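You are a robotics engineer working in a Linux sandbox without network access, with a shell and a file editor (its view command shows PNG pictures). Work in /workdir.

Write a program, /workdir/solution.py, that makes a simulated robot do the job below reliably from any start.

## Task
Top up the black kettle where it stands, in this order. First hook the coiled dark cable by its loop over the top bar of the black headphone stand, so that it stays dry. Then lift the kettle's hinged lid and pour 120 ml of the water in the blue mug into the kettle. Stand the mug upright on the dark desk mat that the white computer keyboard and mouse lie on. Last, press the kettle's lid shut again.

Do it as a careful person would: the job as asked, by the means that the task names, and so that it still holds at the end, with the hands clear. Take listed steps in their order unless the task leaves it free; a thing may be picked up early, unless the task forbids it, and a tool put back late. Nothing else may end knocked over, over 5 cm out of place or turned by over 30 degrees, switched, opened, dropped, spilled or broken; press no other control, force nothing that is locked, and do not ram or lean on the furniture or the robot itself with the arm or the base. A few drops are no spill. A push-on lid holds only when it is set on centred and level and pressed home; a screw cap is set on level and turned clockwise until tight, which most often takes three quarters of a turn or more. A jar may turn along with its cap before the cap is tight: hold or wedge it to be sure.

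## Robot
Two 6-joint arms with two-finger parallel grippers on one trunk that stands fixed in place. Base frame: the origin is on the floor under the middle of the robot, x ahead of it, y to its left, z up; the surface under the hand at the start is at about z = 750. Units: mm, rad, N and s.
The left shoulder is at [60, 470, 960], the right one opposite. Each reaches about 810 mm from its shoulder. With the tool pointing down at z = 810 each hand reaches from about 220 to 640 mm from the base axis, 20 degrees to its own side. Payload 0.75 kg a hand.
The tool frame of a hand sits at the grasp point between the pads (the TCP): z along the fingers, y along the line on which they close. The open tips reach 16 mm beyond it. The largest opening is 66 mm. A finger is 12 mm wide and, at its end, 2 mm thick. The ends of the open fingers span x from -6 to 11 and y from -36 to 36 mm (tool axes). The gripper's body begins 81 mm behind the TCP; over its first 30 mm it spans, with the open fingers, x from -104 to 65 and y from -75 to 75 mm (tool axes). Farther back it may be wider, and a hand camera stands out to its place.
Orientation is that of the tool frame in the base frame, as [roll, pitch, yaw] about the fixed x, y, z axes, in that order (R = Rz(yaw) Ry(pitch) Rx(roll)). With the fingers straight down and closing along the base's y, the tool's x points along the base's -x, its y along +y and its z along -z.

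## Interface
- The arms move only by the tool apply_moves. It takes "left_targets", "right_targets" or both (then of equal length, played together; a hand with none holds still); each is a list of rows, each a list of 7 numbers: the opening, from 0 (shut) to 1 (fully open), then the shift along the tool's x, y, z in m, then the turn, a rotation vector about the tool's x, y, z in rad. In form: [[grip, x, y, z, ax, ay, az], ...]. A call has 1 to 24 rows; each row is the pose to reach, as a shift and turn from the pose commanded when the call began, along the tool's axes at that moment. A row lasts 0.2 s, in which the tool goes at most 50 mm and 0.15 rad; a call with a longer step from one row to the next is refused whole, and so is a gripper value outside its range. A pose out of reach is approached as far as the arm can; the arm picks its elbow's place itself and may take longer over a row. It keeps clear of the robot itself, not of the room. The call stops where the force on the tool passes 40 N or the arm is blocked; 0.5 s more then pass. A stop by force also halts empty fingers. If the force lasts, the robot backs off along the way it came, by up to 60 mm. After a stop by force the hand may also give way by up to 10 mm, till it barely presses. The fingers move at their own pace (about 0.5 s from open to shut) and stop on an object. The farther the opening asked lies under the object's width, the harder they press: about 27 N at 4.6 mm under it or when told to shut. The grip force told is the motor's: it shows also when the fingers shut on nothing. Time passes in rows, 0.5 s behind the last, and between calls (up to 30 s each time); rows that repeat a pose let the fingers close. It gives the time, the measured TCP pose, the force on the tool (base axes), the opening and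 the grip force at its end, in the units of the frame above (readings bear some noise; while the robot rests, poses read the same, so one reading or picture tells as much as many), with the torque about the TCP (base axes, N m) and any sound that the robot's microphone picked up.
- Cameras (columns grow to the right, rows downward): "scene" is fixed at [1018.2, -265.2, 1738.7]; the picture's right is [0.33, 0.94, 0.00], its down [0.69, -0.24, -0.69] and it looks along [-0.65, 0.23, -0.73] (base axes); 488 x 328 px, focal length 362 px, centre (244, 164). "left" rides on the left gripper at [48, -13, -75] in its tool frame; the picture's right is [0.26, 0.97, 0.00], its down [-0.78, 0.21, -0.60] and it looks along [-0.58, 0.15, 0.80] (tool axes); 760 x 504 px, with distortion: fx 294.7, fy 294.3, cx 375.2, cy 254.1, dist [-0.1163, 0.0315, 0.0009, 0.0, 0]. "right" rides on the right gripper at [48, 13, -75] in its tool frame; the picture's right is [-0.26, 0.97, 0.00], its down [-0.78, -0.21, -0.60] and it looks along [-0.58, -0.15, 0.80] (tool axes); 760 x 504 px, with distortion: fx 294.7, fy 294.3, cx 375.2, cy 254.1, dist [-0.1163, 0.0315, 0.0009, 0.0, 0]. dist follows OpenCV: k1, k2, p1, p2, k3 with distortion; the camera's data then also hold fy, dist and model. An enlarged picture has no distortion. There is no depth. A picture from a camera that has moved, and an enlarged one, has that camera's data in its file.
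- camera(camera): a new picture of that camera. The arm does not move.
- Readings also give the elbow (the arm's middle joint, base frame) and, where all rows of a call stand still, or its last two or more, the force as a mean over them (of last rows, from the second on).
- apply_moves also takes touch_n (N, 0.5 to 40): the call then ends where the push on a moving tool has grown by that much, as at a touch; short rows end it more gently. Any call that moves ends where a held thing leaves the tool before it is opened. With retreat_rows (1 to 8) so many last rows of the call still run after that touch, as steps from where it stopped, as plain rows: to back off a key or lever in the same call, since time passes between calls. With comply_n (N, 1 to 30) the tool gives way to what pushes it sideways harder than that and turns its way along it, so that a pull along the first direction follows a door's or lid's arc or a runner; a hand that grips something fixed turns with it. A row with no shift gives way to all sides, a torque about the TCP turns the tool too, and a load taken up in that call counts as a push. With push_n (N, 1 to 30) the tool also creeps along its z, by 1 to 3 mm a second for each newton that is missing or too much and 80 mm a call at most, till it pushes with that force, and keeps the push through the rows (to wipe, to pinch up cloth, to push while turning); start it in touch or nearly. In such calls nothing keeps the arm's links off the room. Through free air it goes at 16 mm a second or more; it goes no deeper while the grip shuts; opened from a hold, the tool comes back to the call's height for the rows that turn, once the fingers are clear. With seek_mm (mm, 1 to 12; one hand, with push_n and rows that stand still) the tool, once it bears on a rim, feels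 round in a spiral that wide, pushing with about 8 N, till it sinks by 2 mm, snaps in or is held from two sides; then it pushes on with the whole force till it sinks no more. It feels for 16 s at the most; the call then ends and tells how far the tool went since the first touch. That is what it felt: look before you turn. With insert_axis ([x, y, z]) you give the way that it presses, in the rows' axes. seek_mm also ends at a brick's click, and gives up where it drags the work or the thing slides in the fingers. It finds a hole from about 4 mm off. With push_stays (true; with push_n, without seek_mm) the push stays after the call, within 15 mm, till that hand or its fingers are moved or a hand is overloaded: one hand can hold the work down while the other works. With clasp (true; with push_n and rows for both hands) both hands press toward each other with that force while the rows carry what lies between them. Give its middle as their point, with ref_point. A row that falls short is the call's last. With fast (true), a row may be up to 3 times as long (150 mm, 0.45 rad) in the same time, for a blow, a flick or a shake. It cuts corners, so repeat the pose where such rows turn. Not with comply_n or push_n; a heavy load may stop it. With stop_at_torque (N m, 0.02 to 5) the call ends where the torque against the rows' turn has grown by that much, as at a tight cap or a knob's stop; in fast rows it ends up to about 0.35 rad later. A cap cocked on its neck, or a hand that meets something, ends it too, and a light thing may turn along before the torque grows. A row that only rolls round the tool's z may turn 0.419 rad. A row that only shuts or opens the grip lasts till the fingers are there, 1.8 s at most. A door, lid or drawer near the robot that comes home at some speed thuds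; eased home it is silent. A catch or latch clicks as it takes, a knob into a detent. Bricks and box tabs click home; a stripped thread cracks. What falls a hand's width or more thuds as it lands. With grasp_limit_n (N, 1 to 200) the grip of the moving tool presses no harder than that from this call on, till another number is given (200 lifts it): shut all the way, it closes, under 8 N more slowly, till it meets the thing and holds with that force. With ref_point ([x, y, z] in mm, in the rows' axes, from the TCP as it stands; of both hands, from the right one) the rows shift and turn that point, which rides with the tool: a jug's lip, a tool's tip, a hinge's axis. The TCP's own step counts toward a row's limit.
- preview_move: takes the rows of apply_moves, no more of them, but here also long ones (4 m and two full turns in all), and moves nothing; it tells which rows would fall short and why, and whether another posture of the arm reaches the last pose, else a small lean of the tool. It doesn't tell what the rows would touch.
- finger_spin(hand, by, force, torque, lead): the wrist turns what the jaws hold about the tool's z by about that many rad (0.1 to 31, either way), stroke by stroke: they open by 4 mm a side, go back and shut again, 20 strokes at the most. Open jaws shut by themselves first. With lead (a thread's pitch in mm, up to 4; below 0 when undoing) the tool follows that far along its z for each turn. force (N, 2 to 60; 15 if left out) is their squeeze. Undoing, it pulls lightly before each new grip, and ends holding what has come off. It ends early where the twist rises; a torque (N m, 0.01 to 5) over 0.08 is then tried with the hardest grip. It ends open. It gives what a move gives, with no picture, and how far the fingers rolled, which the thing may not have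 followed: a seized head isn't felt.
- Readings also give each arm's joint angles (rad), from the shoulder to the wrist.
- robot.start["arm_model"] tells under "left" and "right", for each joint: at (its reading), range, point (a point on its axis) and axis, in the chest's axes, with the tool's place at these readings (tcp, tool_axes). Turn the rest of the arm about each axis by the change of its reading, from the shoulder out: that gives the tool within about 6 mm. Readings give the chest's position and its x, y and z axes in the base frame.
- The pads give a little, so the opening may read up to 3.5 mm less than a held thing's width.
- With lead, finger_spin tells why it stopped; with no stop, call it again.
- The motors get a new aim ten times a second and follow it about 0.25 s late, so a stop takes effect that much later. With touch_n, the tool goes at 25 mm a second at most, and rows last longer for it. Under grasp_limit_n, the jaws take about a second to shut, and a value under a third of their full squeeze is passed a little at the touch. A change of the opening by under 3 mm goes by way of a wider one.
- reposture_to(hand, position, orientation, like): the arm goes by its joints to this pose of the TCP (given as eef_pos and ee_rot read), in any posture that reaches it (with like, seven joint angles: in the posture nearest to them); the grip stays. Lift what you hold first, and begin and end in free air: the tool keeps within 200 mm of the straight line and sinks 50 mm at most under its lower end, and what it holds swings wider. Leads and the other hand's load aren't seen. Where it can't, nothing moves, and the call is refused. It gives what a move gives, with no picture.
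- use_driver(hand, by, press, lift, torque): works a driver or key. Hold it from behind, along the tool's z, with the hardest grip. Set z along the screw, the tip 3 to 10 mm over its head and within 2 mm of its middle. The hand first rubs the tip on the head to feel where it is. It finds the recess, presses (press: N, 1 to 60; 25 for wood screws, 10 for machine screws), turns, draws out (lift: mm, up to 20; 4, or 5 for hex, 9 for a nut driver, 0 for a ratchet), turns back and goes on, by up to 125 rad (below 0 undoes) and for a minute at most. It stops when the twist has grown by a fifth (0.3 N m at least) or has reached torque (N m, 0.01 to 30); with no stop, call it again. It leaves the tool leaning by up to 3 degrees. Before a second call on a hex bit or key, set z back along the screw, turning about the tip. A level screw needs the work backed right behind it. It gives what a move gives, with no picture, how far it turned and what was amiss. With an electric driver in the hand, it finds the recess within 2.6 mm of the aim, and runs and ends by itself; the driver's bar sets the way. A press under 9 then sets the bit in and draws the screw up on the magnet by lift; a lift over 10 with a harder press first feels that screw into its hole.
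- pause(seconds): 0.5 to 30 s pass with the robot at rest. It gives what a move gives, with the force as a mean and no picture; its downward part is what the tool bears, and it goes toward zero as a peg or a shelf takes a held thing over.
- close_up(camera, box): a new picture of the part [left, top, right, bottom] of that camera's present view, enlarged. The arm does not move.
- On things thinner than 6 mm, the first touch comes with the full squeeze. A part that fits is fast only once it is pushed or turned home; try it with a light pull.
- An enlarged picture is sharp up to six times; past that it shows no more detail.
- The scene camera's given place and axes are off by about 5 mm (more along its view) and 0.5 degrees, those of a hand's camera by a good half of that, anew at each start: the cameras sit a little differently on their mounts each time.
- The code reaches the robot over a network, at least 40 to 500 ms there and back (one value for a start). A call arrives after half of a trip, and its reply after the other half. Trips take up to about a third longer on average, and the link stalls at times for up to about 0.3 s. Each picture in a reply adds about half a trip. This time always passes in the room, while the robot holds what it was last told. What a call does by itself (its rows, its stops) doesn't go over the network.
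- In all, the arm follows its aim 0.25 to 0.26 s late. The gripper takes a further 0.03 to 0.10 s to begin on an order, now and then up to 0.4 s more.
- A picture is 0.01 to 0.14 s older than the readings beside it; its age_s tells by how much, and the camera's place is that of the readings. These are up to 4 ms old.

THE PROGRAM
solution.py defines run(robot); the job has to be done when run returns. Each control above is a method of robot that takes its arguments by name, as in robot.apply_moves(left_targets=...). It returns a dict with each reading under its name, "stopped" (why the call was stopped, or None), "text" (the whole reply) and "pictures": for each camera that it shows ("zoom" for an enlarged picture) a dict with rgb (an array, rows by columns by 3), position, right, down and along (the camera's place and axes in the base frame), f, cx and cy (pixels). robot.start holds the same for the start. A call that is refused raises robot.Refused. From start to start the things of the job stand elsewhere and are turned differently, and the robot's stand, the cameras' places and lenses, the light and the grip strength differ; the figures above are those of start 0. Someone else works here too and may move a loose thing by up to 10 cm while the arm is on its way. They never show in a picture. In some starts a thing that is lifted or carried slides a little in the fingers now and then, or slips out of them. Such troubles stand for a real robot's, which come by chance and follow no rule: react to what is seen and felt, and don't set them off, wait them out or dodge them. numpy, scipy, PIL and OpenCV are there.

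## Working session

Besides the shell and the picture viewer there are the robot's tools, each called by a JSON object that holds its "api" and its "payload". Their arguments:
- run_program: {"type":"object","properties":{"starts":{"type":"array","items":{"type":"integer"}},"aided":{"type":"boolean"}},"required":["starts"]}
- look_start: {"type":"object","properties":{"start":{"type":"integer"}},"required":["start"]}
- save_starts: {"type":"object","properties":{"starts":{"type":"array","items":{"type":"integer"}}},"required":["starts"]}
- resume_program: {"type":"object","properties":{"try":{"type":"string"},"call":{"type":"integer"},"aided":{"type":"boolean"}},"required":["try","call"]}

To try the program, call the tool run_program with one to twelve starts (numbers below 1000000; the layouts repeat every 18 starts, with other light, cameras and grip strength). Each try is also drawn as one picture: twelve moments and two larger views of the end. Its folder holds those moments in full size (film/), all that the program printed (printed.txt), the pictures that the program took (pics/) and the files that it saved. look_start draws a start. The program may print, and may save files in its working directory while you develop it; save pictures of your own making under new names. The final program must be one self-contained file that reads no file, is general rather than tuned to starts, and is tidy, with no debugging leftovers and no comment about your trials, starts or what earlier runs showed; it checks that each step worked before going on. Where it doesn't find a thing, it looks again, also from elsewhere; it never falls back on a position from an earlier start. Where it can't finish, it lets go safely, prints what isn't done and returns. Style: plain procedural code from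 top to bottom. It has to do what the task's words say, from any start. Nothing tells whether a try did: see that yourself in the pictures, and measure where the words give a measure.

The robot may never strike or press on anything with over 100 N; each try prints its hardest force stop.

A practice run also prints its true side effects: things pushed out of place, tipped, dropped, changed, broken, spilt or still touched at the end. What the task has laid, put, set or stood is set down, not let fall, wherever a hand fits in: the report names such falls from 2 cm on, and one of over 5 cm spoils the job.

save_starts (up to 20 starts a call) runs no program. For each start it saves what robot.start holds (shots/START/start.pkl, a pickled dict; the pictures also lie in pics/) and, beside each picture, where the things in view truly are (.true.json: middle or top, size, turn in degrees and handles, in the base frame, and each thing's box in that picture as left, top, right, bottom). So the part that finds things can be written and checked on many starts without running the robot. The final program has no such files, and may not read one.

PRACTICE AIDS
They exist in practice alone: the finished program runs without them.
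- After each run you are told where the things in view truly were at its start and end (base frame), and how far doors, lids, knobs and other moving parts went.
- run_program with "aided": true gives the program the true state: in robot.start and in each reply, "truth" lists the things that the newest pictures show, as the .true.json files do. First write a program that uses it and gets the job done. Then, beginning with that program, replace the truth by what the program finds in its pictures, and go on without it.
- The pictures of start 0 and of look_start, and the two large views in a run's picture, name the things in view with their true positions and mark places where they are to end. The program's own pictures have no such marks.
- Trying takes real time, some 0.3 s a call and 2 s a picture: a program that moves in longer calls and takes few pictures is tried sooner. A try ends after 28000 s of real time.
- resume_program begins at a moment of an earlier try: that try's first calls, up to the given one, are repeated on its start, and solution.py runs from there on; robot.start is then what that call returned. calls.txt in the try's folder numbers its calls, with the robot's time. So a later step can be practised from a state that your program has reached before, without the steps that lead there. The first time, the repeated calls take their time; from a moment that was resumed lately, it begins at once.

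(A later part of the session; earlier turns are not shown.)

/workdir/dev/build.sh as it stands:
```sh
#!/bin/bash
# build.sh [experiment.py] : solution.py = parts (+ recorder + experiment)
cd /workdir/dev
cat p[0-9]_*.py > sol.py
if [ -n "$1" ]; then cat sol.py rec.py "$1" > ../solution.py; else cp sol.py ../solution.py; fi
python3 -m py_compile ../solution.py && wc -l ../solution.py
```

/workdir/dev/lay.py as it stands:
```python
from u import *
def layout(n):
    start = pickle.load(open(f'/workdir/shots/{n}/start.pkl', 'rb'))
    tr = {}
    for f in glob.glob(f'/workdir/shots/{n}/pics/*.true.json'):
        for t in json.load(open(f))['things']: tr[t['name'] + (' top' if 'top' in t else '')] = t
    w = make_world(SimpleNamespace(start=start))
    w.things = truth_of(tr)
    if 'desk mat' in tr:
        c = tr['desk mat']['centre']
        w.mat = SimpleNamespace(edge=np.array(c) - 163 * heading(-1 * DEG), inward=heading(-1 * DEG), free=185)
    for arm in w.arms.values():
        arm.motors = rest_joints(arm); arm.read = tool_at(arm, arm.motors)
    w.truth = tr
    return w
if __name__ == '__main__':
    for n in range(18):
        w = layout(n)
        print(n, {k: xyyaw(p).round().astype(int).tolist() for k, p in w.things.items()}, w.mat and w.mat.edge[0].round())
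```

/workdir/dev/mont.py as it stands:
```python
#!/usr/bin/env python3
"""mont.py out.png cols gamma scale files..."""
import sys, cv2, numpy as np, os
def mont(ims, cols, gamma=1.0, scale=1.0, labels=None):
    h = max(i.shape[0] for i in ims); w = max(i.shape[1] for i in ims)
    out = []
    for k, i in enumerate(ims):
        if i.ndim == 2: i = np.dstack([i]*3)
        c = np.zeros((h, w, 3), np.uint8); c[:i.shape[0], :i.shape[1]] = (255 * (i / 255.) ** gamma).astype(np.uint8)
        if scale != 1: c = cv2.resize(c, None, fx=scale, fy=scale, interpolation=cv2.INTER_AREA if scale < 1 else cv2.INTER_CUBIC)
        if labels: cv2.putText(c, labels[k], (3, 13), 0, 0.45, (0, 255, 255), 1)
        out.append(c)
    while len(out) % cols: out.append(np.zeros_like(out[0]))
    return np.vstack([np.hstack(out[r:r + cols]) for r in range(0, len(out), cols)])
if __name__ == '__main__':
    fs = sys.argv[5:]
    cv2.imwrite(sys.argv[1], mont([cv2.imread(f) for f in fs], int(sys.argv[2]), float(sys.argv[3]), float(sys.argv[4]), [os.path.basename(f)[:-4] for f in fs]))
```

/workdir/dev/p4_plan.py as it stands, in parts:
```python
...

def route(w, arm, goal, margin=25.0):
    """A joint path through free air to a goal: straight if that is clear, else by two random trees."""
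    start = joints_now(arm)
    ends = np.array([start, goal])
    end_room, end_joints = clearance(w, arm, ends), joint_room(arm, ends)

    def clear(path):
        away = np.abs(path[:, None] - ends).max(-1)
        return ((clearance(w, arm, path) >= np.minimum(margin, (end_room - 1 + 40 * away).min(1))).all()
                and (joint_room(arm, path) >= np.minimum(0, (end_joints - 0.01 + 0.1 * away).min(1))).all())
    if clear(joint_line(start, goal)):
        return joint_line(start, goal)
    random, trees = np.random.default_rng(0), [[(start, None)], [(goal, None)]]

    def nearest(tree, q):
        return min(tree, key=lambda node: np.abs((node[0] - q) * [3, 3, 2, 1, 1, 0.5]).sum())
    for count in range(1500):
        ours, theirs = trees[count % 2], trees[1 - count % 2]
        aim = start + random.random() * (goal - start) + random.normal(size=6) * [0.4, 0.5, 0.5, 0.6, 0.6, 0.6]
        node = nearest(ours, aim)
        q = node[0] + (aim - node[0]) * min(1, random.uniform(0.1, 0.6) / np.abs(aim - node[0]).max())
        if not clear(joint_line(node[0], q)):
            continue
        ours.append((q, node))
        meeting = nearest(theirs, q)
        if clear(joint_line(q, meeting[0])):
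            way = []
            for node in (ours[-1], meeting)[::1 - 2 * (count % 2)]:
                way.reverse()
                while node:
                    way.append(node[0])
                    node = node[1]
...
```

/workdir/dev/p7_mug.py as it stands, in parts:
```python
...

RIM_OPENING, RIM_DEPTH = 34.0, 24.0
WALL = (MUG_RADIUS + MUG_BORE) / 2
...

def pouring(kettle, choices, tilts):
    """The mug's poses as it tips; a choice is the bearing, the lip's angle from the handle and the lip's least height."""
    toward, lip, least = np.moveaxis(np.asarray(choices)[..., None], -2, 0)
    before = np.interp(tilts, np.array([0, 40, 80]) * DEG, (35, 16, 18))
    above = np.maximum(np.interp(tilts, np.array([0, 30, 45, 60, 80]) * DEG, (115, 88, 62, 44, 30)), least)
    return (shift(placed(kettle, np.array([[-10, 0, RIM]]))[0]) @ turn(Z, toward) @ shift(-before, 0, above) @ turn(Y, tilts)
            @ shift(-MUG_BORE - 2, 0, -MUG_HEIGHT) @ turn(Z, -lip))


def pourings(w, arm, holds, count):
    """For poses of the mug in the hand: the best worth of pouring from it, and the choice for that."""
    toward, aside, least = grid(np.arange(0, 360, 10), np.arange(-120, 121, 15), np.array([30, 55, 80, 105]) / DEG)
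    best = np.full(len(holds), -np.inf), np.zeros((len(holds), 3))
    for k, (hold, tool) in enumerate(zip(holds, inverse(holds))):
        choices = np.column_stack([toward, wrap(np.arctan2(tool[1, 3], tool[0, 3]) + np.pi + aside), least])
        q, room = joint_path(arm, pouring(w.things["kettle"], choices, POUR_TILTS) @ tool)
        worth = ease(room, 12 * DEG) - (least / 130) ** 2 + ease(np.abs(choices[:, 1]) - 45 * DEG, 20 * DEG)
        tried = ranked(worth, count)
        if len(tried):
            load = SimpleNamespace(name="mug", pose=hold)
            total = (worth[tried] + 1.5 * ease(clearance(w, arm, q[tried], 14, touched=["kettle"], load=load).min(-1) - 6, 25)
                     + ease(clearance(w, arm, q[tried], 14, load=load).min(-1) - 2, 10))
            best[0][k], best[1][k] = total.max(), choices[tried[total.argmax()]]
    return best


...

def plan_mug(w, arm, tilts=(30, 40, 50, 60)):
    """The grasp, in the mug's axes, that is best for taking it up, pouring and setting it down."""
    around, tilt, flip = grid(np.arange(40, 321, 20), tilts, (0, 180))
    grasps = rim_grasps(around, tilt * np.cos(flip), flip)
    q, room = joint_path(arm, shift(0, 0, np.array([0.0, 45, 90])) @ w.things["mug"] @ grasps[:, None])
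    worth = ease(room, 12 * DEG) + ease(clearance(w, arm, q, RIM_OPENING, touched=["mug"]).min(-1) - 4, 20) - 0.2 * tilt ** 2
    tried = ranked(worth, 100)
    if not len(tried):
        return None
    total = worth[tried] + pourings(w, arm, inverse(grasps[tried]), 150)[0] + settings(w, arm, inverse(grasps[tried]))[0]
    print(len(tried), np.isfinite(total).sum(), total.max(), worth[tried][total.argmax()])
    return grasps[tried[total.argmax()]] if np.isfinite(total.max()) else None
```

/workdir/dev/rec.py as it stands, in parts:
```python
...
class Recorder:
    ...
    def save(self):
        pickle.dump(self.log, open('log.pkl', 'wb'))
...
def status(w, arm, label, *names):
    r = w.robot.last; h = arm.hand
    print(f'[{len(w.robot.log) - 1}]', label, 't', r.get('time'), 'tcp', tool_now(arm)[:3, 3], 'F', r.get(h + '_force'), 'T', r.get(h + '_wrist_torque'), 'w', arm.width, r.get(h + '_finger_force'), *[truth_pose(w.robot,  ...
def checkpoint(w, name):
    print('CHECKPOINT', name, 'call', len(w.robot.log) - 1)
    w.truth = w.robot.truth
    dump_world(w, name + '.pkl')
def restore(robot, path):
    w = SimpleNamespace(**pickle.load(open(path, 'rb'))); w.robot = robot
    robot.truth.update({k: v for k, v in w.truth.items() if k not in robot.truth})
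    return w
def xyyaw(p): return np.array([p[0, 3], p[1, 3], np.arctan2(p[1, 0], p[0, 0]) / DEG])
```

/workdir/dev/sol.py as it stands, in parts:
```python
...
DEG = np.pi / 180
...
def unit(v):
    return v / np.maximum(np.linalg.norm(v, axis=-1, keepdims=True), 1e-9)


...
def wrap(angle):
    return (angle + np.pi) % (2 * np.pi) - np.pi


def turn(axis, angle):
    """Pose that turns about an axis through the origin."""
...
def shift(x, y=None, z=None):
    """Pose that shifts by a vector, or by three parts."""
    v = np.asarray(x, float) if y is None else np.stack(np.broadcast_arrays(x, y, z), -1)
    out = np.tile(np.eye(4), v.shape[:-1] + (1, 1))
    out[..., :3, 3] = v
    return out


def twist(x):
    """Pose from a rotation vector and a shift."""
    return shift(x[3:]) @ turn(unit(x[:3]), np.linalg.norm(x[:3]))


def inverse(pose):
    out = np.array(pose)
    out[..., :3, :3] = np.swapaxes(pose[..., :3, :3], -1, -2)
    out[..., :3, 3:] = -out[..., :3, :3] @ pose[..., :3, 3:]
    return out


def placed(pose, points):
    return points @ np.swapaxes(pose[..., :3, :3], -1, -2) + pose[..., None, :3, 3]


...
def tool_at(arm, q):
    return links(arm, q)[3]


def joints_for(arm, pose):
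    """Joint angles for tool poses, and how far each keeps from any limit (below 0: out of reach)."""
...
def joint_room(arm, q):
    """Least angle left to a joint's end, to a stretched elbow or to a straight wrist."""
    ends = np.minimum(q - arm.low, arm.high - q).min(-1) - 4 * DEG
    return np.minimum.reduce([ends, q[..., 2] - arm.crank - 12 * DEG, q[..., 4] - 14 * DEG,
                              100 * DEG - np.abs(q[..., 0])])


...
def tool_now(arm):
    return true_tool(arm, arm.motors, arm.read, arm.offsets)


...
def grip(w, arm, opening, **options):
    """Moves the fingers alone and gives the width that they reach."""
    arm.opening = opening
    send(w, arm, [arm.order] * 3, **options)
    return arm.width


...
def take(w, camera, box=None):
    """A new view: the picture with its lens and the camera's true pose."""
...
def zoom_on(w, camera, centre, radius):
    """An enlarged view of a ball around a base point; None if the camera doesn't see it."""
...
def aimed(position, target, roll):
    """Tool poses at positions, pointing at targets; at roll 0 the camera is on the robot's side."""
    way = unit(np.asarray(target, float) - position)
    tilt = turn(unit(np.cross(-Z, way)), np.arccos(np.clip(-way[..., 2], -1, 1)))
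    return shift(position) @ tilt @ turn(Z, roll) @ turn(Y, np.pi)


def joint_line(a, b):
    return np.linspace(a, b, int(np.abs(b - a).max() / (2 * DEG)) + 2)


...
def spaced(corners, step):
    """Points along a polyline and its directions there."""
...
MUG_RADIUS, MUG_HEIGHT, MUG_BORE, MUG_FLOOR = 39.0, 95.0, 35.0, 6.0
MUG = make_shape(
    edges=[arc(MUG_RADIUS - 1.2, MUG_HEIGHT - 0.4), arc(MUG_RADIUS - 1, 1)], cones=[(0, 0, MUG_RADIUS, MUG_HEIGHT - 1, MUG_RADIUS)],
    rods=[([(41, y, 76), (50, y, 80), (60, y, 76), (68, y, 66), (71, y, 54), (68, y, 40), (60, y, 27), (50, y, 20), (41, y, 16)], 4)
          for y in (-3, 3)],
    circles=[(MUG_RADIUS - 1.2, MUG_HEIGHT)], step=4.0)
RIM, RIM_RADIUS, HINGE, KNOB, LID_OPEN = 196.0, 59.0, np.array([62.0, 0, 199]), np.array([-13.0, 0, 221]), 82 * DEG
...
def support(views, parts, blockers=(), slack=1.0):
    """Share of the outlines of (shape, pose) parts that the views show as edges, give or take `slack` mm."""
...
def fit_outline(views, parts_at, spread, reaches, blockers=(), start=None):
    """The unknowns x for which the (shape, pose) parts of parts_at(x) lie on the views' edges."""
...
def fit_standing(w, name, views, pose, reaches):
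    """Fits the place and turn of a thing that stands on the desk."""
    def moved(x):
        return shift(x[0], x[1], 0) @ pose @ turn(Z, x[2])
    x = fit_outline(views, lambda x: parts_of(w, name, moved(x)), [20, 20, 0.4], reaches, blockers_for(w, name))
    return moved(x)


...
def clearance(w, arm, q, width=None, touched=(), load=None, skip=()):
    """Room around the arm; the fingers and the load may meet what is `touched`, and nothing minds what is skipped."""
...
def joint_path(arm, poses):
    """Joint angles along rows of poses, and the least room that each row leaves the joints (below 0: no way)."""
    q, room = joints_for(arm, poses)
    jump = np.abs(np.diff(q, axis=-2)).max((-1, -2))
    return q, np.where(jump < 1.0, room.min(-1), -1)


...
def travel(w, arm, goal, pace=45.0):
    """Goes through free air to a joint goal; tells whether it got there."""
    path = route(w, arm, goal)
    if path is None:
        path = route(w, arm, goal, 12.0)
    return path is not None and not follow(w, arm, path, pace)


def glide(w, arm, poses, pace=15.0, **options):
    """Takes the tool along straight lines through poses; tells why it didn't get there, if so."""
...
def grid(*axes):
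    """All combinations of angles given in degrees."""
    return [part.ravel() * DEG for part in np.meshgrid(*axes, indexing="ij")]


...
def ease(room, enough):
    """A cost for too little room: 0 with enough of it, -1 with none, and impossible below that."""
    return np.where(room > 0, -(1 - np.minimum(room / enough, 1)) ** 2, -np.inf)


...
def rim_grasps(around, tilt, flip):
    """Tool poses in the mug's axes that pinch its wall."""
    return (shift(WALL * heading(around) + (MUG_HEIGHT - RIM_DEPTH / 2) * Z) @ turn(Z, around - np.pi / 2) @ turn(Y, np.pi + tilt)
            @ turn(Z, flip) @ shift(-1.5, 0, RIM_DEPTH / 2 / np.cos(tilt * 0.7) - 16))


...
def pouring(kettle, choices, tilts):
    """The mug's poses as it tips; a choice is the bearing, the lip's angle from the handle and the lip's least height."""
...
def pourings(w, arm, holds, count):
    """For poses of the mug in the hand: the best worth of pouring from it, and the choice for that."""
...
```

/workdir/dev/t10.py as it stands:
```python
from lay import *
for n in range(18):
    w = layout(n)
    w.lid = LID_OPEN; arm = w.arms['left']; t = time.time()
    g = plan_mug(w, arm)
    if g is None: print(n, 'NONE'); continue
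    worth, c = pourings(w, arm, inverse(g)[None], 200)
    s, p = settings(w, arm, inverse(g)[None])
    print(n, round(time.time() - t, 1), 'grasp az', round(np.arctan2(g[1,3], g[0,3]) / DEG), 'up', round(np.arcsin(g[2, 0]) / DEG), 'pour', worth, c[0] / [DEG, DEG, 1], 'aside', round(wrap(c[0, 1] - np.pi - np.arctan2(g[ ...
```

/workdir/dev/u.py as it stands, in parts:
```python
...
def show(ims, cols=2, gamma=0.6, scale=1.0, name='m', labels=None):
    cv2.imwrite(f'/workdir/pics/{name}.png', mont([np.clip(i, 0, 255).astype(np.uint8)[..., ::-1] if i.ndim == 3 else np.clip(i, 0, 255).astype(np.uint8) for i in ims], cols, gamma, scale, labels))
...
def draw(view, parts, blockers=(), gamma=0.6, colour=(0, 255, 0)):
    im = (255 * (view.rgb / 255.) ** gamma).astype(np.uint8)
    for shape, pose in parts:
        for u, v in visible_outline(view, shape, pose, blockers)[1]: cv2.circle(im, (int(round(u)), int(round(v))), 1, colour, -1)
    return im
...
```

```bash
cd /workdir/dev; cat > t12.py <<'E'
from lay import *
import sol
TILTS = np.array([35, 47, 58, 68, 76]) * DEG
def explore(w, arm, least, tilts, asides):
    res = {}
    toward, aside = grid(np.arange(0, 360, 10), asides)
    for t in tilts:
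        best = (-99,)
        for flip in (0, np.pi):
            for around in (90 * DEG, -90 * DEG):
                g = rim_grasps(np.array(around), np.array(t * DEG * np.cos(flip)), np.array(flip))
                lips = around + np.pi + aside
                poses = pouring(w.things['kettle'], np.column_stack([toward, lips, np.full(len(lips), least)]), TILTS) @ g
                q, room = joint_path(arm, poses)
                ok = np.flatnonzero((room > 0) & (np.abs(wrap(lips)) > 25 * DEG))
                if not len(ok): continue
                load = SimpleNamespace(name='mug', pose=inverse(g))
                c = np.minimum(clearance(w, arm, q[ok], 5, touched=['kettle'], load=load).min(-1), 30)
                c2 = clearance(w, arm, q[ok], 5, load=load).min(-1)
                s = np.minimum.reduce([c, room[ok] / DEG * 3, c2 * 4]) - 0.01 * np.abs(aside[ok] / DEG)
                k = s.argmax()
                best = max(best, (round(s[k]), round(aside[ok][k] / DEG), round(toward[ok][k] / DEG)))
        res[t] = best
    return ' '.join(f'{k}:{v}' for k, v in res.items() if v[0] > 0)
for n in (0, 17, 5, 7, 10, 12, 1, 8, 11):
    w = layout(n); w.lid = LID_OPEN
    for hand, least in (('left', 30), ('left', 70), ('left', 100), ('left', 130)):
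        print(n, hand, least, explore(w, w.arms[hand], least, (-30, -15, 0, 15, 30), np.arange(-120, 121, 15)))
E
python3 t12.py
```

```text
0 left 30 
0 left 70 30:(1, -45, 210)
0 left 100 -30:(8, -30, 200) 30:(16, -30, 200)
0 left 130 -30:(12, -45, 190) 30:(11, 45, 60)
17 left 30 30:(3, 60, 140)
17 left 70 -30:(7, 15, 210) -15:(5, -15, 190) 15:(13, -30, 200) 30:(7, -15, 210)
17 left 100 -30:(24, -15, 30) -15:(16, -30, 190) 15:(15, 30, 40) 30:(24, -15, 30)
17 left 130 -30:(30, 0, 180) -15:(26, 45, 60) 0:(3, -120, 150) 15:(17, 45, 50) 30:(30, -30, 200)
5 left 30 -30:(2, -45, 110) -15:(15, -60, 100) 0:(6, -105, 100) 15:(17, -60, 100) 30:(22, -30, 120)
5 left 70 -30:(28, -60, 100) -15:(18, -75, 100) 0:(20, -120, 100) 15:(20, -60, 100) 30:(29, -45, 110)
5 left 100 -30:(29, -60, 100) -15:(27, -60, 110) 0:(19, 75, 80) 15:(26, -60, 110) 30:(30, -15, 140)
5 left 130 -30:(30, 0, 180) -15:(30, 30, 90) 0:(29, 105, 90) 15:(29, -60, 120) 30:(30, 15, 200)
7 left 30 -30:(2, -60, 110) -15:(4, -75, 110) 15:(3, -75, 110) 30:(14, -45, 130)
7 left 70 -30:(17, -60, 110) -15:(13, -120, 80) 0:(1, -120, 120) 15:(8, 45, 70) 30:(18, -45, 120)
7 left 100 -30:(24, -60, 110) -15:(22, -105, 90) 0:(9, 120, 80) 15:(18, -90, 100) 30:(24, -60, 110)
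7 left 130 -30:(30, 30, 80) -15:(29, 45, 80) 0:(9, 120, 110) 15:(29, -90, 110) 30:(30, -45, 130)
10 left 30 -30:(8, -45, 100) -15:(9, -60, 90) 0:(3, -120, 80) 15:(11, -60, 90) 30:(16, -30, 110)
10 left 70 -30:(23, -45, 100) -15:(13, 0, 60) 0:(14, -120, 90) 15:(15, -75, 80) 30:(22, -45, 100)
10 left 100 -30:(28, -60, 90) -15:(27, 15, 70) 0:(19, 75, 70) 15:(22, -45, 110) 30:(30, 30, 210)
10 left 130 -30:(30, 0, 180) -15:(30, 30, 70) 0:(29, 105, 70) 15:(29, -60, 110) 30:(30, 15, 190)
12 left 30 -30:(8, 0, 60) -15:(19, 60, 130) 0:(15, 90, 130) 15:(23, 45, 130) 30:(22, 30, 120)
12 left 70 -30:(22, 75, 130) -15:(23, 45, 130) 0:(21, 120, 130) 15:(23, 45, 120) 30:(30, 15, 100)
12 left 100 -30:(30, -15, 50) -15:(29, 60, 130) 0:(29, 120, 130) 15:(30, 45, 120) 30:(30, -15, 60)
12 left 130 -30:(30, 0, 10) -15:(30, 30, 60) 0:(29, -90, 140) 15:(29, 75, 130) 30:(30, -15, 40)
1 left 30 -30:(30, -15, 200) -15:(6, -75, 170) 15:(9, -75, 170) 30:(22, -30, 200)
1 left 70 -30:(30, -15, 200) -15:(10, -75, 170) 15:(12, -75, 170) 30:(30, -30, 200)
1 left 100 -30:(30, -30, 190) -15:(4, -90, 160) 15:(4, -75, 160) 30:(30, -30, 200)
1 left 130 -30:(30, -45, 180) 30:(30, -45, 190)
8 left 30 -30:(30, -15, 200) -15:(19, -60, 180) 15:(19, -60, 180) 30:(22, -30, 200)
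8 left 70 -30:(30, -15, 200) -15:(19, -60, 180) 15:(19, -60, 180) 30:(30, -30, 200)
8 left 100 -30:(30, -15, 190) -15:(16, -75, 170) 15:(18, -75, 180) 30:(30, -30, 210)
8 left 130 -30:(30, -30, 180) -15:(7, -90, 160) 15:(13, -90, 160) 30:(30, -30, 210)
11 left 30 -30:(29, -15, 170) -15:(25, -45, 160) 0:(8, -120, 140) 15:(17, -60, 160) 30:(17, -30, 190)
11 left 70 -30:(30, 0, 180) -15:(27, -45, 160) 0:(17, -120, 150) 15:(21, -60, 160) 30:(30, -45, 170)
11 left 100 -30:(30, 0, 190) -15:(29, -60, 160) 15:(27, -60, 170) 30:(30, -30, 190)
11 left 130 -30:(30, -15, 180) -15:(29, -75, 150) 15:(29, -75, 150) 30:(30, -30, 200)
```

```bash
cd /workdir/dev; python3 - <<'E'
s=open('p7_mug.py').read()
a=s.index('RIM_OPENING'); b=s.index('def pouring(')
s=s[:a]+'''RIM_OPENING, RIM_DEPTH = 44.0, 28.0
POUR_TILTS = np.array([35, 47, 58, 68, 76]) * DEG
PAD = spaced([(-26.8, 0, -50), (-5, 0, 16), (8, 0, 16), (39, 0, -50)], 0.5)[0]


def rim_grasps(around, tilt, flip, depth=RIM_DEPTH):
    """Tool poses in the mug's axes that pinch its wall; the inner finger spans a chord of it."""
    slant = turn(Y, np.pi + tilt) @ turn(Z, flip)
    pad = placed(slant, PAD)
    lowest = pad[..., 2].min(-1)
    inside = np.ma.array(pad[..., 0], mask=pad[..., 2] > lowest[..., None] + depth)
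    near, far = inside.min(-1), inside.max(-1)
    middle = (np.sqrt(MUG_BORE ** 2 - (far - near) ** 2 / 4) + MUG_RADIUS) / 2
    return turn(Z, around - np.pi / 2) @ shift(-(near + far) / 2, middle, MUG_HEIGHT - depth - lowest) @ slant


'''+s[b:]
s=s.replace("np.arange(-120, 121, 15), np.array([30, 55, 80, 105])","np.arange(-60, 61, 15), np.array([30, 55, 80, 105])").replace("worth = ease(room, 12 * DEG) - (least","worth = ease(room, 12 * DEG) - 0.2 * aside ** 2 - (least")
s=s.replace("tilts=(30, 40, 50, 60)","tilts=(35,)").replace("- 45 * DEG, 20 * DEG)","- 30 * DEG, 20 * DEG)")
open('p7_mug.py','w').write(s)
E
./build.sh; python3 t10.py | grep -v '^[0-9]* [0-9]* -'
cat > e3.py <<'E'
def run(robot):
    robot = Recorder(robot)
    try:
        w = restore(robot, '/workdir/runs/005_start0/opened.pkl')
        L, R = w.arms['left'], w.arms['right']
        g = plan_mug(w, L)
        pose = w.things['mug'] @ g
        L.opening = RIM_OPENING
        shots = []
        print(travel(w, L, joints_for(L, shift(0, 0, 70) @ pose)[0])); shots.append(take(w, 'left'))
        w.things['mug'] = fit_standing(w, 'mug', shots, w.things['mug'], (5, 3, 2)); print(xyyaw(w.things['mug']))
        pose = w.things['mug'] @ g
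        print(glide(w, L, shift(0, 0, 35) @ pose, 8)); shots.append(take(w, 'left'))
        print(glide(w, L, pose, 8)); status(w, L, 'down', 'mug'); print('goal', pose[:3, 3]); shots.append(take(w, 'left'))
        grip(w, L, 0); status(w, L, 'shut', 'mug'); shots.append(take(w, 'left'))
        w.shots = shots; w.g = g; checkpoint(w, 'pinched')
        L.load = SimpleNamespace(name='mug', pose=inverse(g))
        for up in (10, 30, 90):
            print(glide(w, L, shift(0, 0, up) @ pose, 6)); status(w, L, 'up', 'mug'); print(L.bias / DEG); shots.append(take(w, 'left'))
        robot.pause(seconds=10); status(w, L, 'paused', 'mug'); shots.append(take(w, 'left'))
        zoom_on(w, 'scene', w.things['mug'][:3, 3] + [0, 0, 140], 120)
        checkpoint(w, 'lifted')
        up = shift(0, 0, 90) @ w.things['mug']
        for ax, a in ((X, 25), (X, -25), (Y, -25), (Y, 25), (Y, 0)):
            print(glide(w, L, up @ shift(0, 0, 50) @ turn(ax, a * DEG) @ shift(0, 0, -50) @ g, 12)); status(w, L, f'tilt {ax} {a}', 'mug'); shots.append(take(w, 'left'))
        checkpoint(w, 'shaken')
    finally:
        robot.save()
E
./build.sh e3.py
```

```text
1145 ../solution.py
0 2.1 grasp az 45 up 35 pour [-1.67] [ 200.   -149.57  105.  ] aside -15 set [-0.] [636.5 219.9  45. ]
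1 2.3 grasp az 45 up 35 pour [-0.19] [ 200.   -149.57   55.  ] aside -15 set [-0.] [585.99 140.77  45.  ]
2 2.6 grasp az 45 up 35 pour [-0.08] [ 220.   -134.57   30.  ] aside 0 set [-0.] [637.38 219.89  45.  ]
3 2.7 grasp az 55 up 35 pour [-0.19] [  60.   -110.43   55.  ] aside 15 set [-0.] [643.48 619.84 -90.  ]
4 3.1 grasp az 25 up 35 pour [-0.19] [ 200.   -169.57   55.  ] aside -15 set [-0.] [585.12 140.79  45.  ]
5 3.0 grasp az 25 up 35 pour [-0.24] [ 120.   -169.57   55.  ] aside -15 set [-0.] [635.63 219.92  60.  ]
6 4.4 grasp az -95 up 35 pour [-0.08] [120.    85.43  30.  ] aside 0 set [-0.] [ 591.75  620.74 -105.  ]
7 3.0 grasp az -75 up 35 pour [-0.69] [120.    75.43  55.  ] aside -30 set [-0.] [ 642.61  619.85 -150.  ]
8 2.1 grasp az 65 up 35 pour [-0.19] [ 200.   -129.57   55.  ] aside -15 set [-0.] [642.09 539.85  60.  ]
9 3.4 grasp az -115 up 35 pour [-0.08] [210.    65.43  30.  ] aside 0 set [-0.] [592.63 620.73 -90.  ]
10 2.4 grasp az 105 up 35 pour [-0.51] [ 100.   -104.57   55.  ] aside -30 set [-0.] [593.5  620.71 -60.  ]
11 1.5 grasp az -75 up 35 pour [-0.29] [170.    75.43  55.  ] aside -30 set [-0.] [ 594.37  620.7  -135.  ]
12 3.3 grasp az 75 up 35 pour [-0.19] [110.   -90.43  55.  ] aside 15 set [-0.] [ 594.37  620.7  -105.  ]
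13 2.7 grasp az -25 up 35 pour [-0.19] [ 40.   154.57  55.  ] aside 0 set [-0.] [642.61 619.85 -90.  ]
14 3.5 grasp az -115 up 35 pour [-0.13] [120.    65.43  30.  ] aside 0 set [-0.] [592.63 620.73 -90.  ]
15 3.6 grasp az 25 up 35 pour [-0.19] [ 200.   -169.57   55.  ] aside -15 set [-0.] [584.25 140.8   45.  ]
16 3.8 grasp az 45 up 35 pour [-0.08] [ 120.   -134.57   30.  ] aside 0 set [-0.] [585.65 220.79  60.  ]
17 3.1 grasp az -115 up 35 pour [-0.86] [190.    95.43 105.  ] aside 30 set [-0.] [593.5  620.71 -90.  ]
1219 ../solution.py
```

{"api": "resume_program", "payload": {"try": "005_start0", "call": 92, "aided": true}}

```text
start 0: the program ran to its end; ended at 277 s after 30 calls; force stops 0; side effects: mug blue is still touched; picture: runs/008_start0/film.png
truly, at the start (base frame, mm): coiled cable middle [379.0, -242.0, 757.0], turned -179.0 degrees; headphone stand top [398.0, -406.0, 1020.0], turned -55.0 degrees; kettle lid middle [433.0, -68.0, 949.0], turned to -0.0 degrees (shut 0.0, open 82.0); mug middle [370.0, 230.0, 797.0], turned -116.0 degrees; kettle middle [426.0, -41.0, 848.0], turned 104.0 degrees; desk mat middle [716.0, 305.0, 751.0], turned -91.0 degrees; headphone stand middle [405.0, -401.0, 890.0], turned -55.0 degrees
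truly, at the end (base frame, mm): coiled cable middle [445.0, -230.0, 757.0], turned -180.0 degrees; headphone stand top [398.0, -406.0, 1020.0], turned -55.0 degrees; kettle lid middle [420.0, -20.0, 1006.0], turned to 82.0 degrees (shut 0.0, open 82.0); mug middle [366.0, 221.0, 889.0], turned -100.0 degrees; kettle middle [426.0, -41.0, 848.0], turned 104.0 degrees; desk mat middle [716.0, 305.0, 751.0], turned -91.0 degrees; kettle switch middle [514.0, 7.0, 772.0], turned to 0.0 degrees (shut 0.0, open 14.0); arrow down key middle [759.0, 220.0, 759.0], slid to -0.0 (shut 0.0, open 2.0); arrow right key middle [758.0, 201.0, 759.0], slid to -0.0 (shut 0.0, open 2.0); arrow left key middle [759.0, 239.0, 759.0], slid to -0.0 (shut 0.0, open 2.0); number pad zero key middle [758.0, 170.0, 759.0], slid to -0.0 (shut 0.0, open 2.0); right ctrl key middle [759.0, 266.0, 759.0], slid to -0.0 (shut 0.0, open 2.0); number pad point key middle [758.0, 142.0, 759.0], slid to -0.0 (shut 0.0, open 2.0); menu key middle [759.0, 293.0, 759.0], slid to -0.0 (shut 0.0, open 2.0); number pad comma key middle [758.0, 123.0, 759.0], slid to -0.0 (shut 0.0, open 2.0); right alt key middle [760.0, 321.0, 759.0], slid to -0.0 (shut 0.0, open 2.0)
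truly, parts that move: kettle lid turns from 0 (shut) to 82 (open) degrees: -0 at the start, -0 to 82 on the way, 82 at the end; kettle switch turns from 0 (shut) to 14 (open) degrees: 0 at the start, 0 to 0 on the way, 0 at the end; arrow down key slides from 0 (shut) to 2 (open) mm: -0 at the start, -0 to -0 on the way, -0 at the end; arrow right key slides from 0 (shut) to 2 (open) mm: -0 at the start, -0 to -0 on the way, -0 at the end; arrow left key slides from 0 (shut) to 2 (open) mm: -0 at the start, -0 to -0 on the way, -0 at the end; number pad zero key slides from 0 (shut) to 2 (open) mm: -0 at the start, -0 to -0 on the way, -0 at the end; right ctrl key slides from 0 (shut) to 2 (open) mm: -0 at the start, -0 to -0 on the way, -0 at the end; number pad point key slides from 0 (shut) to 2 (open) mm: -0 at the start, -0 to -0 on the way, -0 at the end
28 9 -1.8070054966536855 -0.0746312678477436
True
[ 380.33  249.09 -115.69]
None
None
[6] down t 228.2 tcp [401.55 223.09 832.63] F [2.7, -0.7, 5.8] T [-0.05, 0.31, -0.13] w 44.3 0.0 {'centre': [370.0, 230.0, 797.0], 'yaw': -116.0, 'tilt': 0, 'foot_top_z': [750.0, 845.0]}
goal [401.62 223.48 832.8 ]
[8] shut t 230.0 tcp [401.02 223.27 831.74] F [4.4, -0.2, 6.1] T [0.14, 0.05, -0.18] w 8.7 27.3 {'centre': [367.0, 224.0, 799.0], 'yaw': -106.0, 'tilt': 3, 'foot_top_z': [749.0, 849.0]}
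CHECKPOINT pinched call 9
None
[10] up t 231.7 tcp [399.32 225.52 836.05] F [-0.5, 0.3, -13.4] T [-0.07, -0.44, 0.21] w 7.7 26.9 {'centre': [364.0, 221.0, 802.0], 'yaw': -101.0, 'tilt': 6, 'foot_top_z': [748.0, 856.0]}
[ 0.04  0.41  0.17 -0.13 -0.06 -0.21]
None
[12] up t 234.2 tcp [402.18 224.12 860.8 ] F [-0.1, -0.2, -13.7] T [-0.14, -0.44, 0.2] w 7.6 28.0 {'centre': [368.0, 220.0, 826.0], 'yaw': -100.0, 'tilt': 6, 'foot_top_z': [773.0, 880.0]}
[ 0.04  0.62  0.07 -0.26 -0.12 -0.12]
None
[14] up t 238.4 tcp [401.5  224.9  921.81] F [-1.4, -0.1, -14.5] T [-0.19, -0.41, 0.24] w 7.6 27.1 {'centre': [367.0, 220.0, 887.0], 'yaw': -100.0, 'tilt': 6, 'foot_top_z': [834.0, 941.0]}
[ 0.04  0.54  0.17 -0.46 -0.27  0.02]
[16] paused t 249.2 tcp [401.5  224.9  921.81] F [5.3, -2.8, -10.3] T [-0.12, -0.27, 0.14] w 7.6 27.1 {'centre': [369.0, 220.0, 891.0], 'yaw': -100.0, 'tilt': 6, 'foot_top_z': [837.0, 944.0]}
CHECKPOINT lifted call 18
None
[19] tilt [1. 0. 0.] 25 t 253.3 tcp [386.54 231.69 931.69] F [15.5, -4.5, -7.0] T [0.02, 0.12, -0.24] w 7.4 26.5 {'centre': [367.0, 219.0, 889.0], 'yaw': -104.0, 'tilt': 26, 'foot_top_z': [819.0, 959.0]}
None
[22] tilt [1. 0. 0.] -25 t 260.8 tcp [411.76 217.96 909.15] F [-19.5, 8.3, -5.0] T [-0.03, -0.58, 0.09] w 7.4 27.2 {'centre': [366.0, 218.0, 890.0], 'yaw': -99.0, 'tilt': 24, 'foot_top_z': [830.0, 950.0]}
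None
[24] tilt [0. 1. 0.] -25 t 265.9 tcp [408.61 237.58 922.98] F [17.8, -3.8, -9.8] T [0.07, 0.02, -0.32] w 7.4 27.1 {'centre': [368.0, 221.0, 898.0], 'yaw': -98.0, 'tilt': 31, 'foot_top_z': [823.0, 974.0]}
None
[27] tilt [0. 1. 0.] 25 t 273.4 tcp [397.18 210.76 915.51] F [-1.8, 1.9, -8.5] T [-0.17, 0.04, -0.02] w 7.4 26.5 {'centre': [369.0, 220.0, 878.0], 'yaw': -99.0, 'tilt': 18, 'foot_top_z': [812.0, 944.0]}
None
[29] tilt [0. 1. 0.] 0 t 277.2 tcp [401.41 224.87 924.  ] F [1.2, -2.2, -0.6] T [0.07, -0.3, 0.04] w 7.4 27.1 {'centre': [366.0, 220.0, 889.0], 'yaw': -100.0, 'tilt': 6, 'foot_top_z': [836.0, 943.0]}
CHECKPOINT shaken call 30
```

```bash
cd /workdir/dev; cat > t13.py <<'E'
from u import *
w = load('008_start0', 'shaken.pkl')
hold = inverse(w.g); ims = []
print('planned', w.g)
for k, v in enumerate(w.shots[2:]):
    base = v.tool @ hold @ shift(0, 0, 80)
    f = lambda x: [(MUG, base @ twist(x) @ shift(0, 0, -80))]
    x = fit_outline([v], f, [0.15, 0.15, 0.3, 10, 10, 10], (12, 10, 7, 5, 3, 2, 1.5))
    pose = f(x)[0][1]; hold = inverse(v.tool) @ pose; g = inverse(hold)
    print(k, 'tilt', round(np.arccos(pose[2, 2]) / DEG, 1), xyyaw(pose), pose[2, 3].round(1), support([v], f(x)).round(2), 'tool in mug', g[:3, 3], Rotation.from_matrix((inverse(w.g) @ g)[:3, :3]).as_rotvec() / DEG, 'mug top in tool', placed(hold, np.array([[0, 0, 95.]]))[0], hold[:3, 2])
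    ims.append(draw(v, f(x), gamma=0.8))
show([ims[i] for i in (0, 1, 4, 6, 7, 8)], 2, 1.0, 0.9)
E
python3 t13.py
```

```text
planned [[ 0.81 -0.17  0.56 13.85]
 [-0.14 -0.98 -0.1  30.28]
 [ 0.57  0.   -0.82 82.8 ]
 [ 0.    0.    0.    1.  ]]
0 tilt 2.2 [ 379.89  249.35 -114.57] 753.5 0.56 tool in mug [18.03 29.5  79.23] [-0.22 -2.29  1.4 ] mug top in tool [ -1.31  32.29 -19.99] [ 0.54 -0.01 -0.84]
1 tilt 0.5 [ 379.61  246.66 -114.82] 752.5 0.28 tool in mug [13.   29.71 78.78] [-1.01 -0.04  0.61] mug top in tool [  3.37  31.79 -17.12] [ 0.57  0.01 -0.82]
2 tilt 1.9 [ 378.34  246.94 -113.13] 760.3 0.28 tool in mug [13.49 29.55 74.7 ] [-3.78 -0.89  0.61] mug top in tool [  4.99  32.73 -19.26] [ 0.56  0.05 -0.83]
3 tilt 7.7 [ 388.83  241.48 -111.52] 788.2 0.28 tool in mug [14.76 27.74 69.26] [-8.88 -1.18 -1.05] mug top in tool [  5.72  33.76 -21.85] [ 0.56  0.14 -0.82]
4 tilt 6.3 [ 385.54  239.54 -110.12] 849.6 0.33 tool in mug [14.7  25.35 70.03] [-7.5  -4.06  1.57] mug top in tool [  5.13  30.58 -22.82] [ 0.52  0.09 -0.85]
5 tilt 6.5 [ 379.28  237.92 -103.21] 850.6 0.46 tool in mug [17.04 24.74 73.91] [-7.39 -6.95  9.92] mug top in tool [  4.06  29.76 -21.1 ] [ 0.47  0.02 -0.88]
6 tilt 25.5 [ 392.93  230.64 -106.71] 852.1 0.45 tool in mug [17.03 24.6  74.38] [-7.44 -7.   10.5 ] mug top in tool [  4.07  29.59 -20.7 ] [ 0.47  0.01 -0.88]
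7 tilt 25.6 [ 360.23  243.29 -100.57] 852.2 0.44 tool in mug [17.16 25.57 75.4 ] [-7.61 -7.74 10.76] mug top in tool [  3.67  30.58 -19.59] [ 0.46  0.02 -0.89]
8 tilt 32.5 [367.09 221.24 -99.19] 853.9 0.46 tool in mug [16.93 26.06 75.92] [-7.89 -7.47 11.48] mug top in tool [  4.28  30.94 -18.82] [ 0.46  0.01 -0.89]
9 tilt 19.0 [383.04 253.12 -99.5 ] 845.8 0.48 tool in mug [16.16 27.67 76.85] [-8.36 -5.83 12.44] mug top in tool [  6.14  32.05 -17.06] [ 0.49  0.01 -0.87]
10 tilt 7.0 [ 374.97  238.28 -101.98] 847.5 0.46 tool in mug [17.31 26.22 75.63] [-8.17 -7.51 11.11] mug top in tool [  3.98  31.38 -19.04] [ 0.46  0.02 -0.89]
```

View /workdir/pics/m.png

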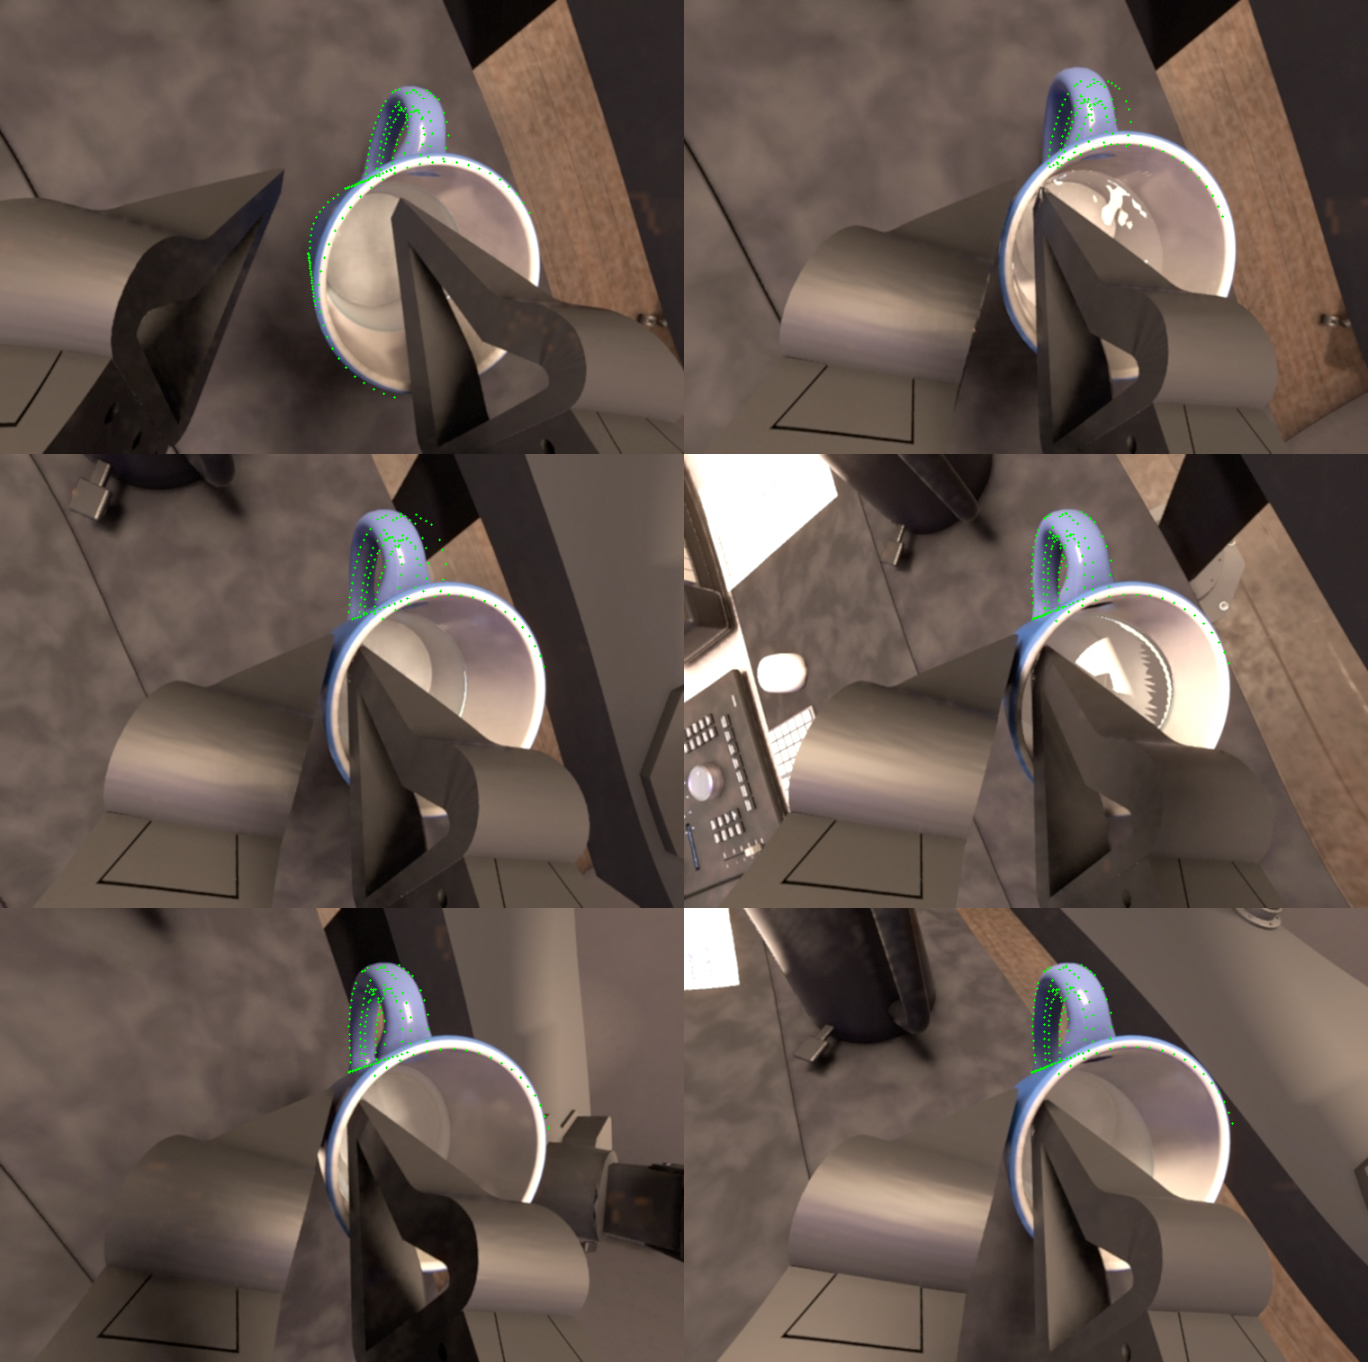

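```bash
cd /workdir/dev; python3 - <<'E'
s=open('p4_plan.py').read()
s=s.replace('''    end_room, end_joints = clearance(w, arm, ends), joint_room(arm, ends)

    def clear(path):
        away = np.abs(path[:, None] - ends).max(-1)
        return ((clearance(w, arm, path) >= np.minimum(margin, (end_room - 1 + 40 * away).min(1))).all()
                and (joint_room(arm, path) >= np.minimum(0, (end_joints - 0.01 + 0.1 * away).min(1))).all())
''','''    end_room, end_joints, end_tilt = clearance(w, arm, ends), joint_room(arm, ends), mug_tilt(arm, ends)

    def clear(path):
        away = np.abs(path[:, None] - ends).max(-1)
        return ((joint_room(arm, path) >= np.minimum(0, (end_joints - 0.01 + 0.1 * away).min(1))).all()
                and (mug_tilt(arm, path) <= np.maximum(12 * DEG, (end_tilt + 0.01 - 0.25 * away).max(1))).all()
                and (clearance(w, arm, path) >= np.minimum(margin, (end_room - 1 + 40 * away).min(1))).all())
''')
s=s.replace('''        if not clear(joint_line(node[0], q)):
            continue
''','''        if mug_tilt(arm, q) > 8 * DEG:
            mug = tool_at(arm, q) @ arm.load.pose
            q = joints_for(arm, righted(mug, random.uniform(0.2, 1)) @ inverse(arm.load.pose))[0]
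        if not clear(joint_line(node[0], q)):
            continue
''')
s=s.replace('''def route(''','''def tilt_of(pose):
    return np.arccos(np.clip(pose[..., 2, 2], -1, 1))


def mug_tilt(arm, q):
    if arm.load and arm.load.name == "mug":
        return tilt_of(tool_at(arm, q) @ arm.load.pose)
    return np.zeros(q.shape[:-1])


def righted(mug, share=1.0):
    """The mug's pose with a share of its tilt taken out, turning about the middle of its rim."""
    top = mug[:3, 3] + MUG_HEIGHT * mug[:3, 2]
    return shift(top) @ turn(unit(np.cross(mug[:3, 2], Z)), share * tilt_of(mug)) @ shift(-top) @ mug


def route(''')
open('p4_plan.py','w').write(s)
E
cat > e4.py <<'E'
def run(robot):
    robot = Recorder(robot)
    try:
        w = restore(robot, '/workdir/runs/008_start0/shaken.pkl')
        L, R = w.arms['left'], w.arms['right']
        v = w.shots[-1]; hold = L.load.pose
        for k in range(6):
            base = v.tool @ hold @ shift(0, 0, 80)
            f = lambda x: [(MUG, base @ twist(x) @ shift(0, 0, -80))]
            x = fit_outline([v], f, [0.15, 0.15, 0.3, 10, 10, 10], (12, 10, 7, 5, 3, 2, 1.5))
            hold = inverse(v.tool) @ f(x)[0][1]
        L.load.pose = hold; g = inverse(hold)
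        print('mug', xyyaw(v.tool @ hold), tilt_of(v.tool @ hold) / DEG)
        worth, choice = pourings(w, L, hold[None], 400); choice = choice[0]
        print(worth, choice / [DEG, DEG, 1])
        t = time.time()
        print(travel(w, L, joints_for(L, pouring(w.things['kettle'], choice, POUR_TILTS[:1])[0] @ g)[0], 15), time.time() - t)
        status(w, L, 'ready', 'mug')
        k = w.things['kettle'][:3, 3] + [0, 0, 260]
        q, room = joints_for(R, aimed(k + [-20, -190, 60], k, np.arange(-180, 180, 20) * DEG))
        print(travel(w, R, q[np.argmin(np.where(room > 0.1, np.abs(q[:, 5]), 99))]))
        shots = w.shots = [take(w, 'left'), take(w, 'right')]
        checkpoint(w, 'ready')
        for a in (45, 50, 55, 60, 65, 68):
            print(glide(w, L, pouring(w.things['kettle'], choice, np.array([a * DEG]))[0] @ g, 3)); status(w, L, f'tilt {a} {tilt_of(tool_now(L) @ hold) / DEG:.1f}', 'mug')
            shots += [zoom_on(w, 'right', k, 130), take(w, 'left')]
        robot.pause(seconds=4); shots += [zoom_on(w, 'right', k, 130), take(w, 'left')]
        print(glide(w, L, pouring(w.things['kettle'], choice, np.array([55, 35]) * DEG) @ g, 6)); shots += [zoom_on(w, 'right', k, 130), take(w, 'left')]
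        checkpoint(w, 'poured')
    finally:
        robot.save()
E
./build.sh e4.py
```

```text
1242 ../solution.py
```

{"api": "resume_program", "payload": {"try": "008_start0", "call": 30, "aided": true}}

```text
start 0: the program ran to its end; ended at 98 s after 39 calls; force stops 0; side effects: none; picture: runs/009_start0/film.png
truly, at the start (base frame, mm): coiled cable middle [379.0, -242.0, 757.0], turned -179.0 degrees; headphone stand top [398.0, -406.0, 1020.0], turned -55.0 degrees; kettle lid middle [433.0, -68.0, 949.0], turned to -0.0 degrees (shut 0.0, open 82.0); mug middle [370.0, 230.0, 797.0], turned -116.0 degrees; kettle middle [426.0, -41.0, 848.0], turned 104.0 degrees; desk mat middle [716.0, 305.0, 751.0], turned -91.0 degrees; headphone stand middle [405.0, -401.0, 890.0], turned -55.0 degrees
truly, at the end (base frame, mm): coiled cable middle [379.0, -242.0, 757.0], turned -179.0 degrees; headphone stand top [398.0, -406.0, 1020.0], turned -55.0 degrees; kettle lid middle [433.0, -68.0, 949.0], turned to -0.0 degrees (shut 0.0, open 82.0); mug middle [370.0, 230.0, 797.0], turned -116.0 degrees; kettle middle [426.0, -41.0, 848.0], turned 104.0 degrees; desk mat middle [716.0, 305.0, 751.0], turned -91.0 degrees; kettle switch middle [514.0, 7.0, 772.0], turned to -0.0 degrees (shut 0.0, open 14.0)
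truly, parts that move: kettle lid turns from 0 (shut) to 82 (open) degrees: -0 at the start, -0 to -0 on the way, -0 at the end; kettle switch turns from 0 (shut) to 14 (open) degrees: -0 at the start, -0 to -0 on the way, -0 at the end
mug [ 390.42  294.03 -102.62] 39.0899363527539
[-0.95] [200.   -90.08 105.  ]
True 10.287995338439941
[9] ready t 70.3 tcp [ 242.32   27.17 1279.47] F [-0.7, 1.1, 0.6] T [-0.04, -0.05, 0.13] w 0.0 21.2 {'centre': [370.0, 230.0, 797.0], 'yaw': -116.0, 'tilt': 0, 'foot_top_z': [750.0, 845.0]}
True
CHECKPOINT ready call 13
None
[30] tilt 45 54.0 t 92.0 tcp [ 296.4   -17.19 1293.26] F [-2.1, 1.5, 3.0] T [0.27, -0.09, -0.06] w 0.0 21.7 {'centre': [370.0, 230.0, 797.0], 'yaw': -116.0, 'tilt': 0, 'foot_top_z': [750.0, 845.0]}
out of reach
[31] tilt 50 54.0 t None tcp [ 296.4   -17.19 1293.26] F None T None w 0.0 None {'centre': [370.0, 230.0, 797.0], 'yaw': -116.0, 'tilt': 0, 'foot_top_z': [750.0, 845.0]}
out of reach
[32] tilt 55 54.0 t None tcp [ 296.4   -17.19 1293.26] F None T None w 0.0 None {'centre': [370.0, 230.0, 797.0], 'yaw': -116.0, 'tilt': 0, 'foot_top_z': [750.0, 845.0]}
out of reach
[33] tilt 60 54.0 t None tcp [ 296.4   -17.19 1293.26] F None T None w 0.0 None {'centre': [370.0, 230.0, 797.0], 'yaw': -116.0, 'tilt': 0, 'foot_top_z': [750.0, 845.0]}
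out of reach
[34] tilt 65 54.0 t None tcp [ 296.4   -17.19 1293.26] F None T None w 0.0 None {'centre': [370.0, 230.0, 797.0], 'yaw': -116.0, 'tilt': 0, 'foot_top_z': [750.0, 845.0]}
out of reach
[35] tilt 68 54.0 t None tcp [ 296.4   -17.19 1293.26] F None T None w 0.0 None {'centre': [370.0, 230.0, 797.0], 'yaw': -116.0, 'tilt': 0, 'foot_top_z': [750.0, 845.0]}
out of reach
CHECKPOINT poured call 39
```

```bash
cd /workdir; tail -2 runs/008_start0/calls.txt
```

```text
121 277.2 s apply_moves
122 277.4 s camera
```

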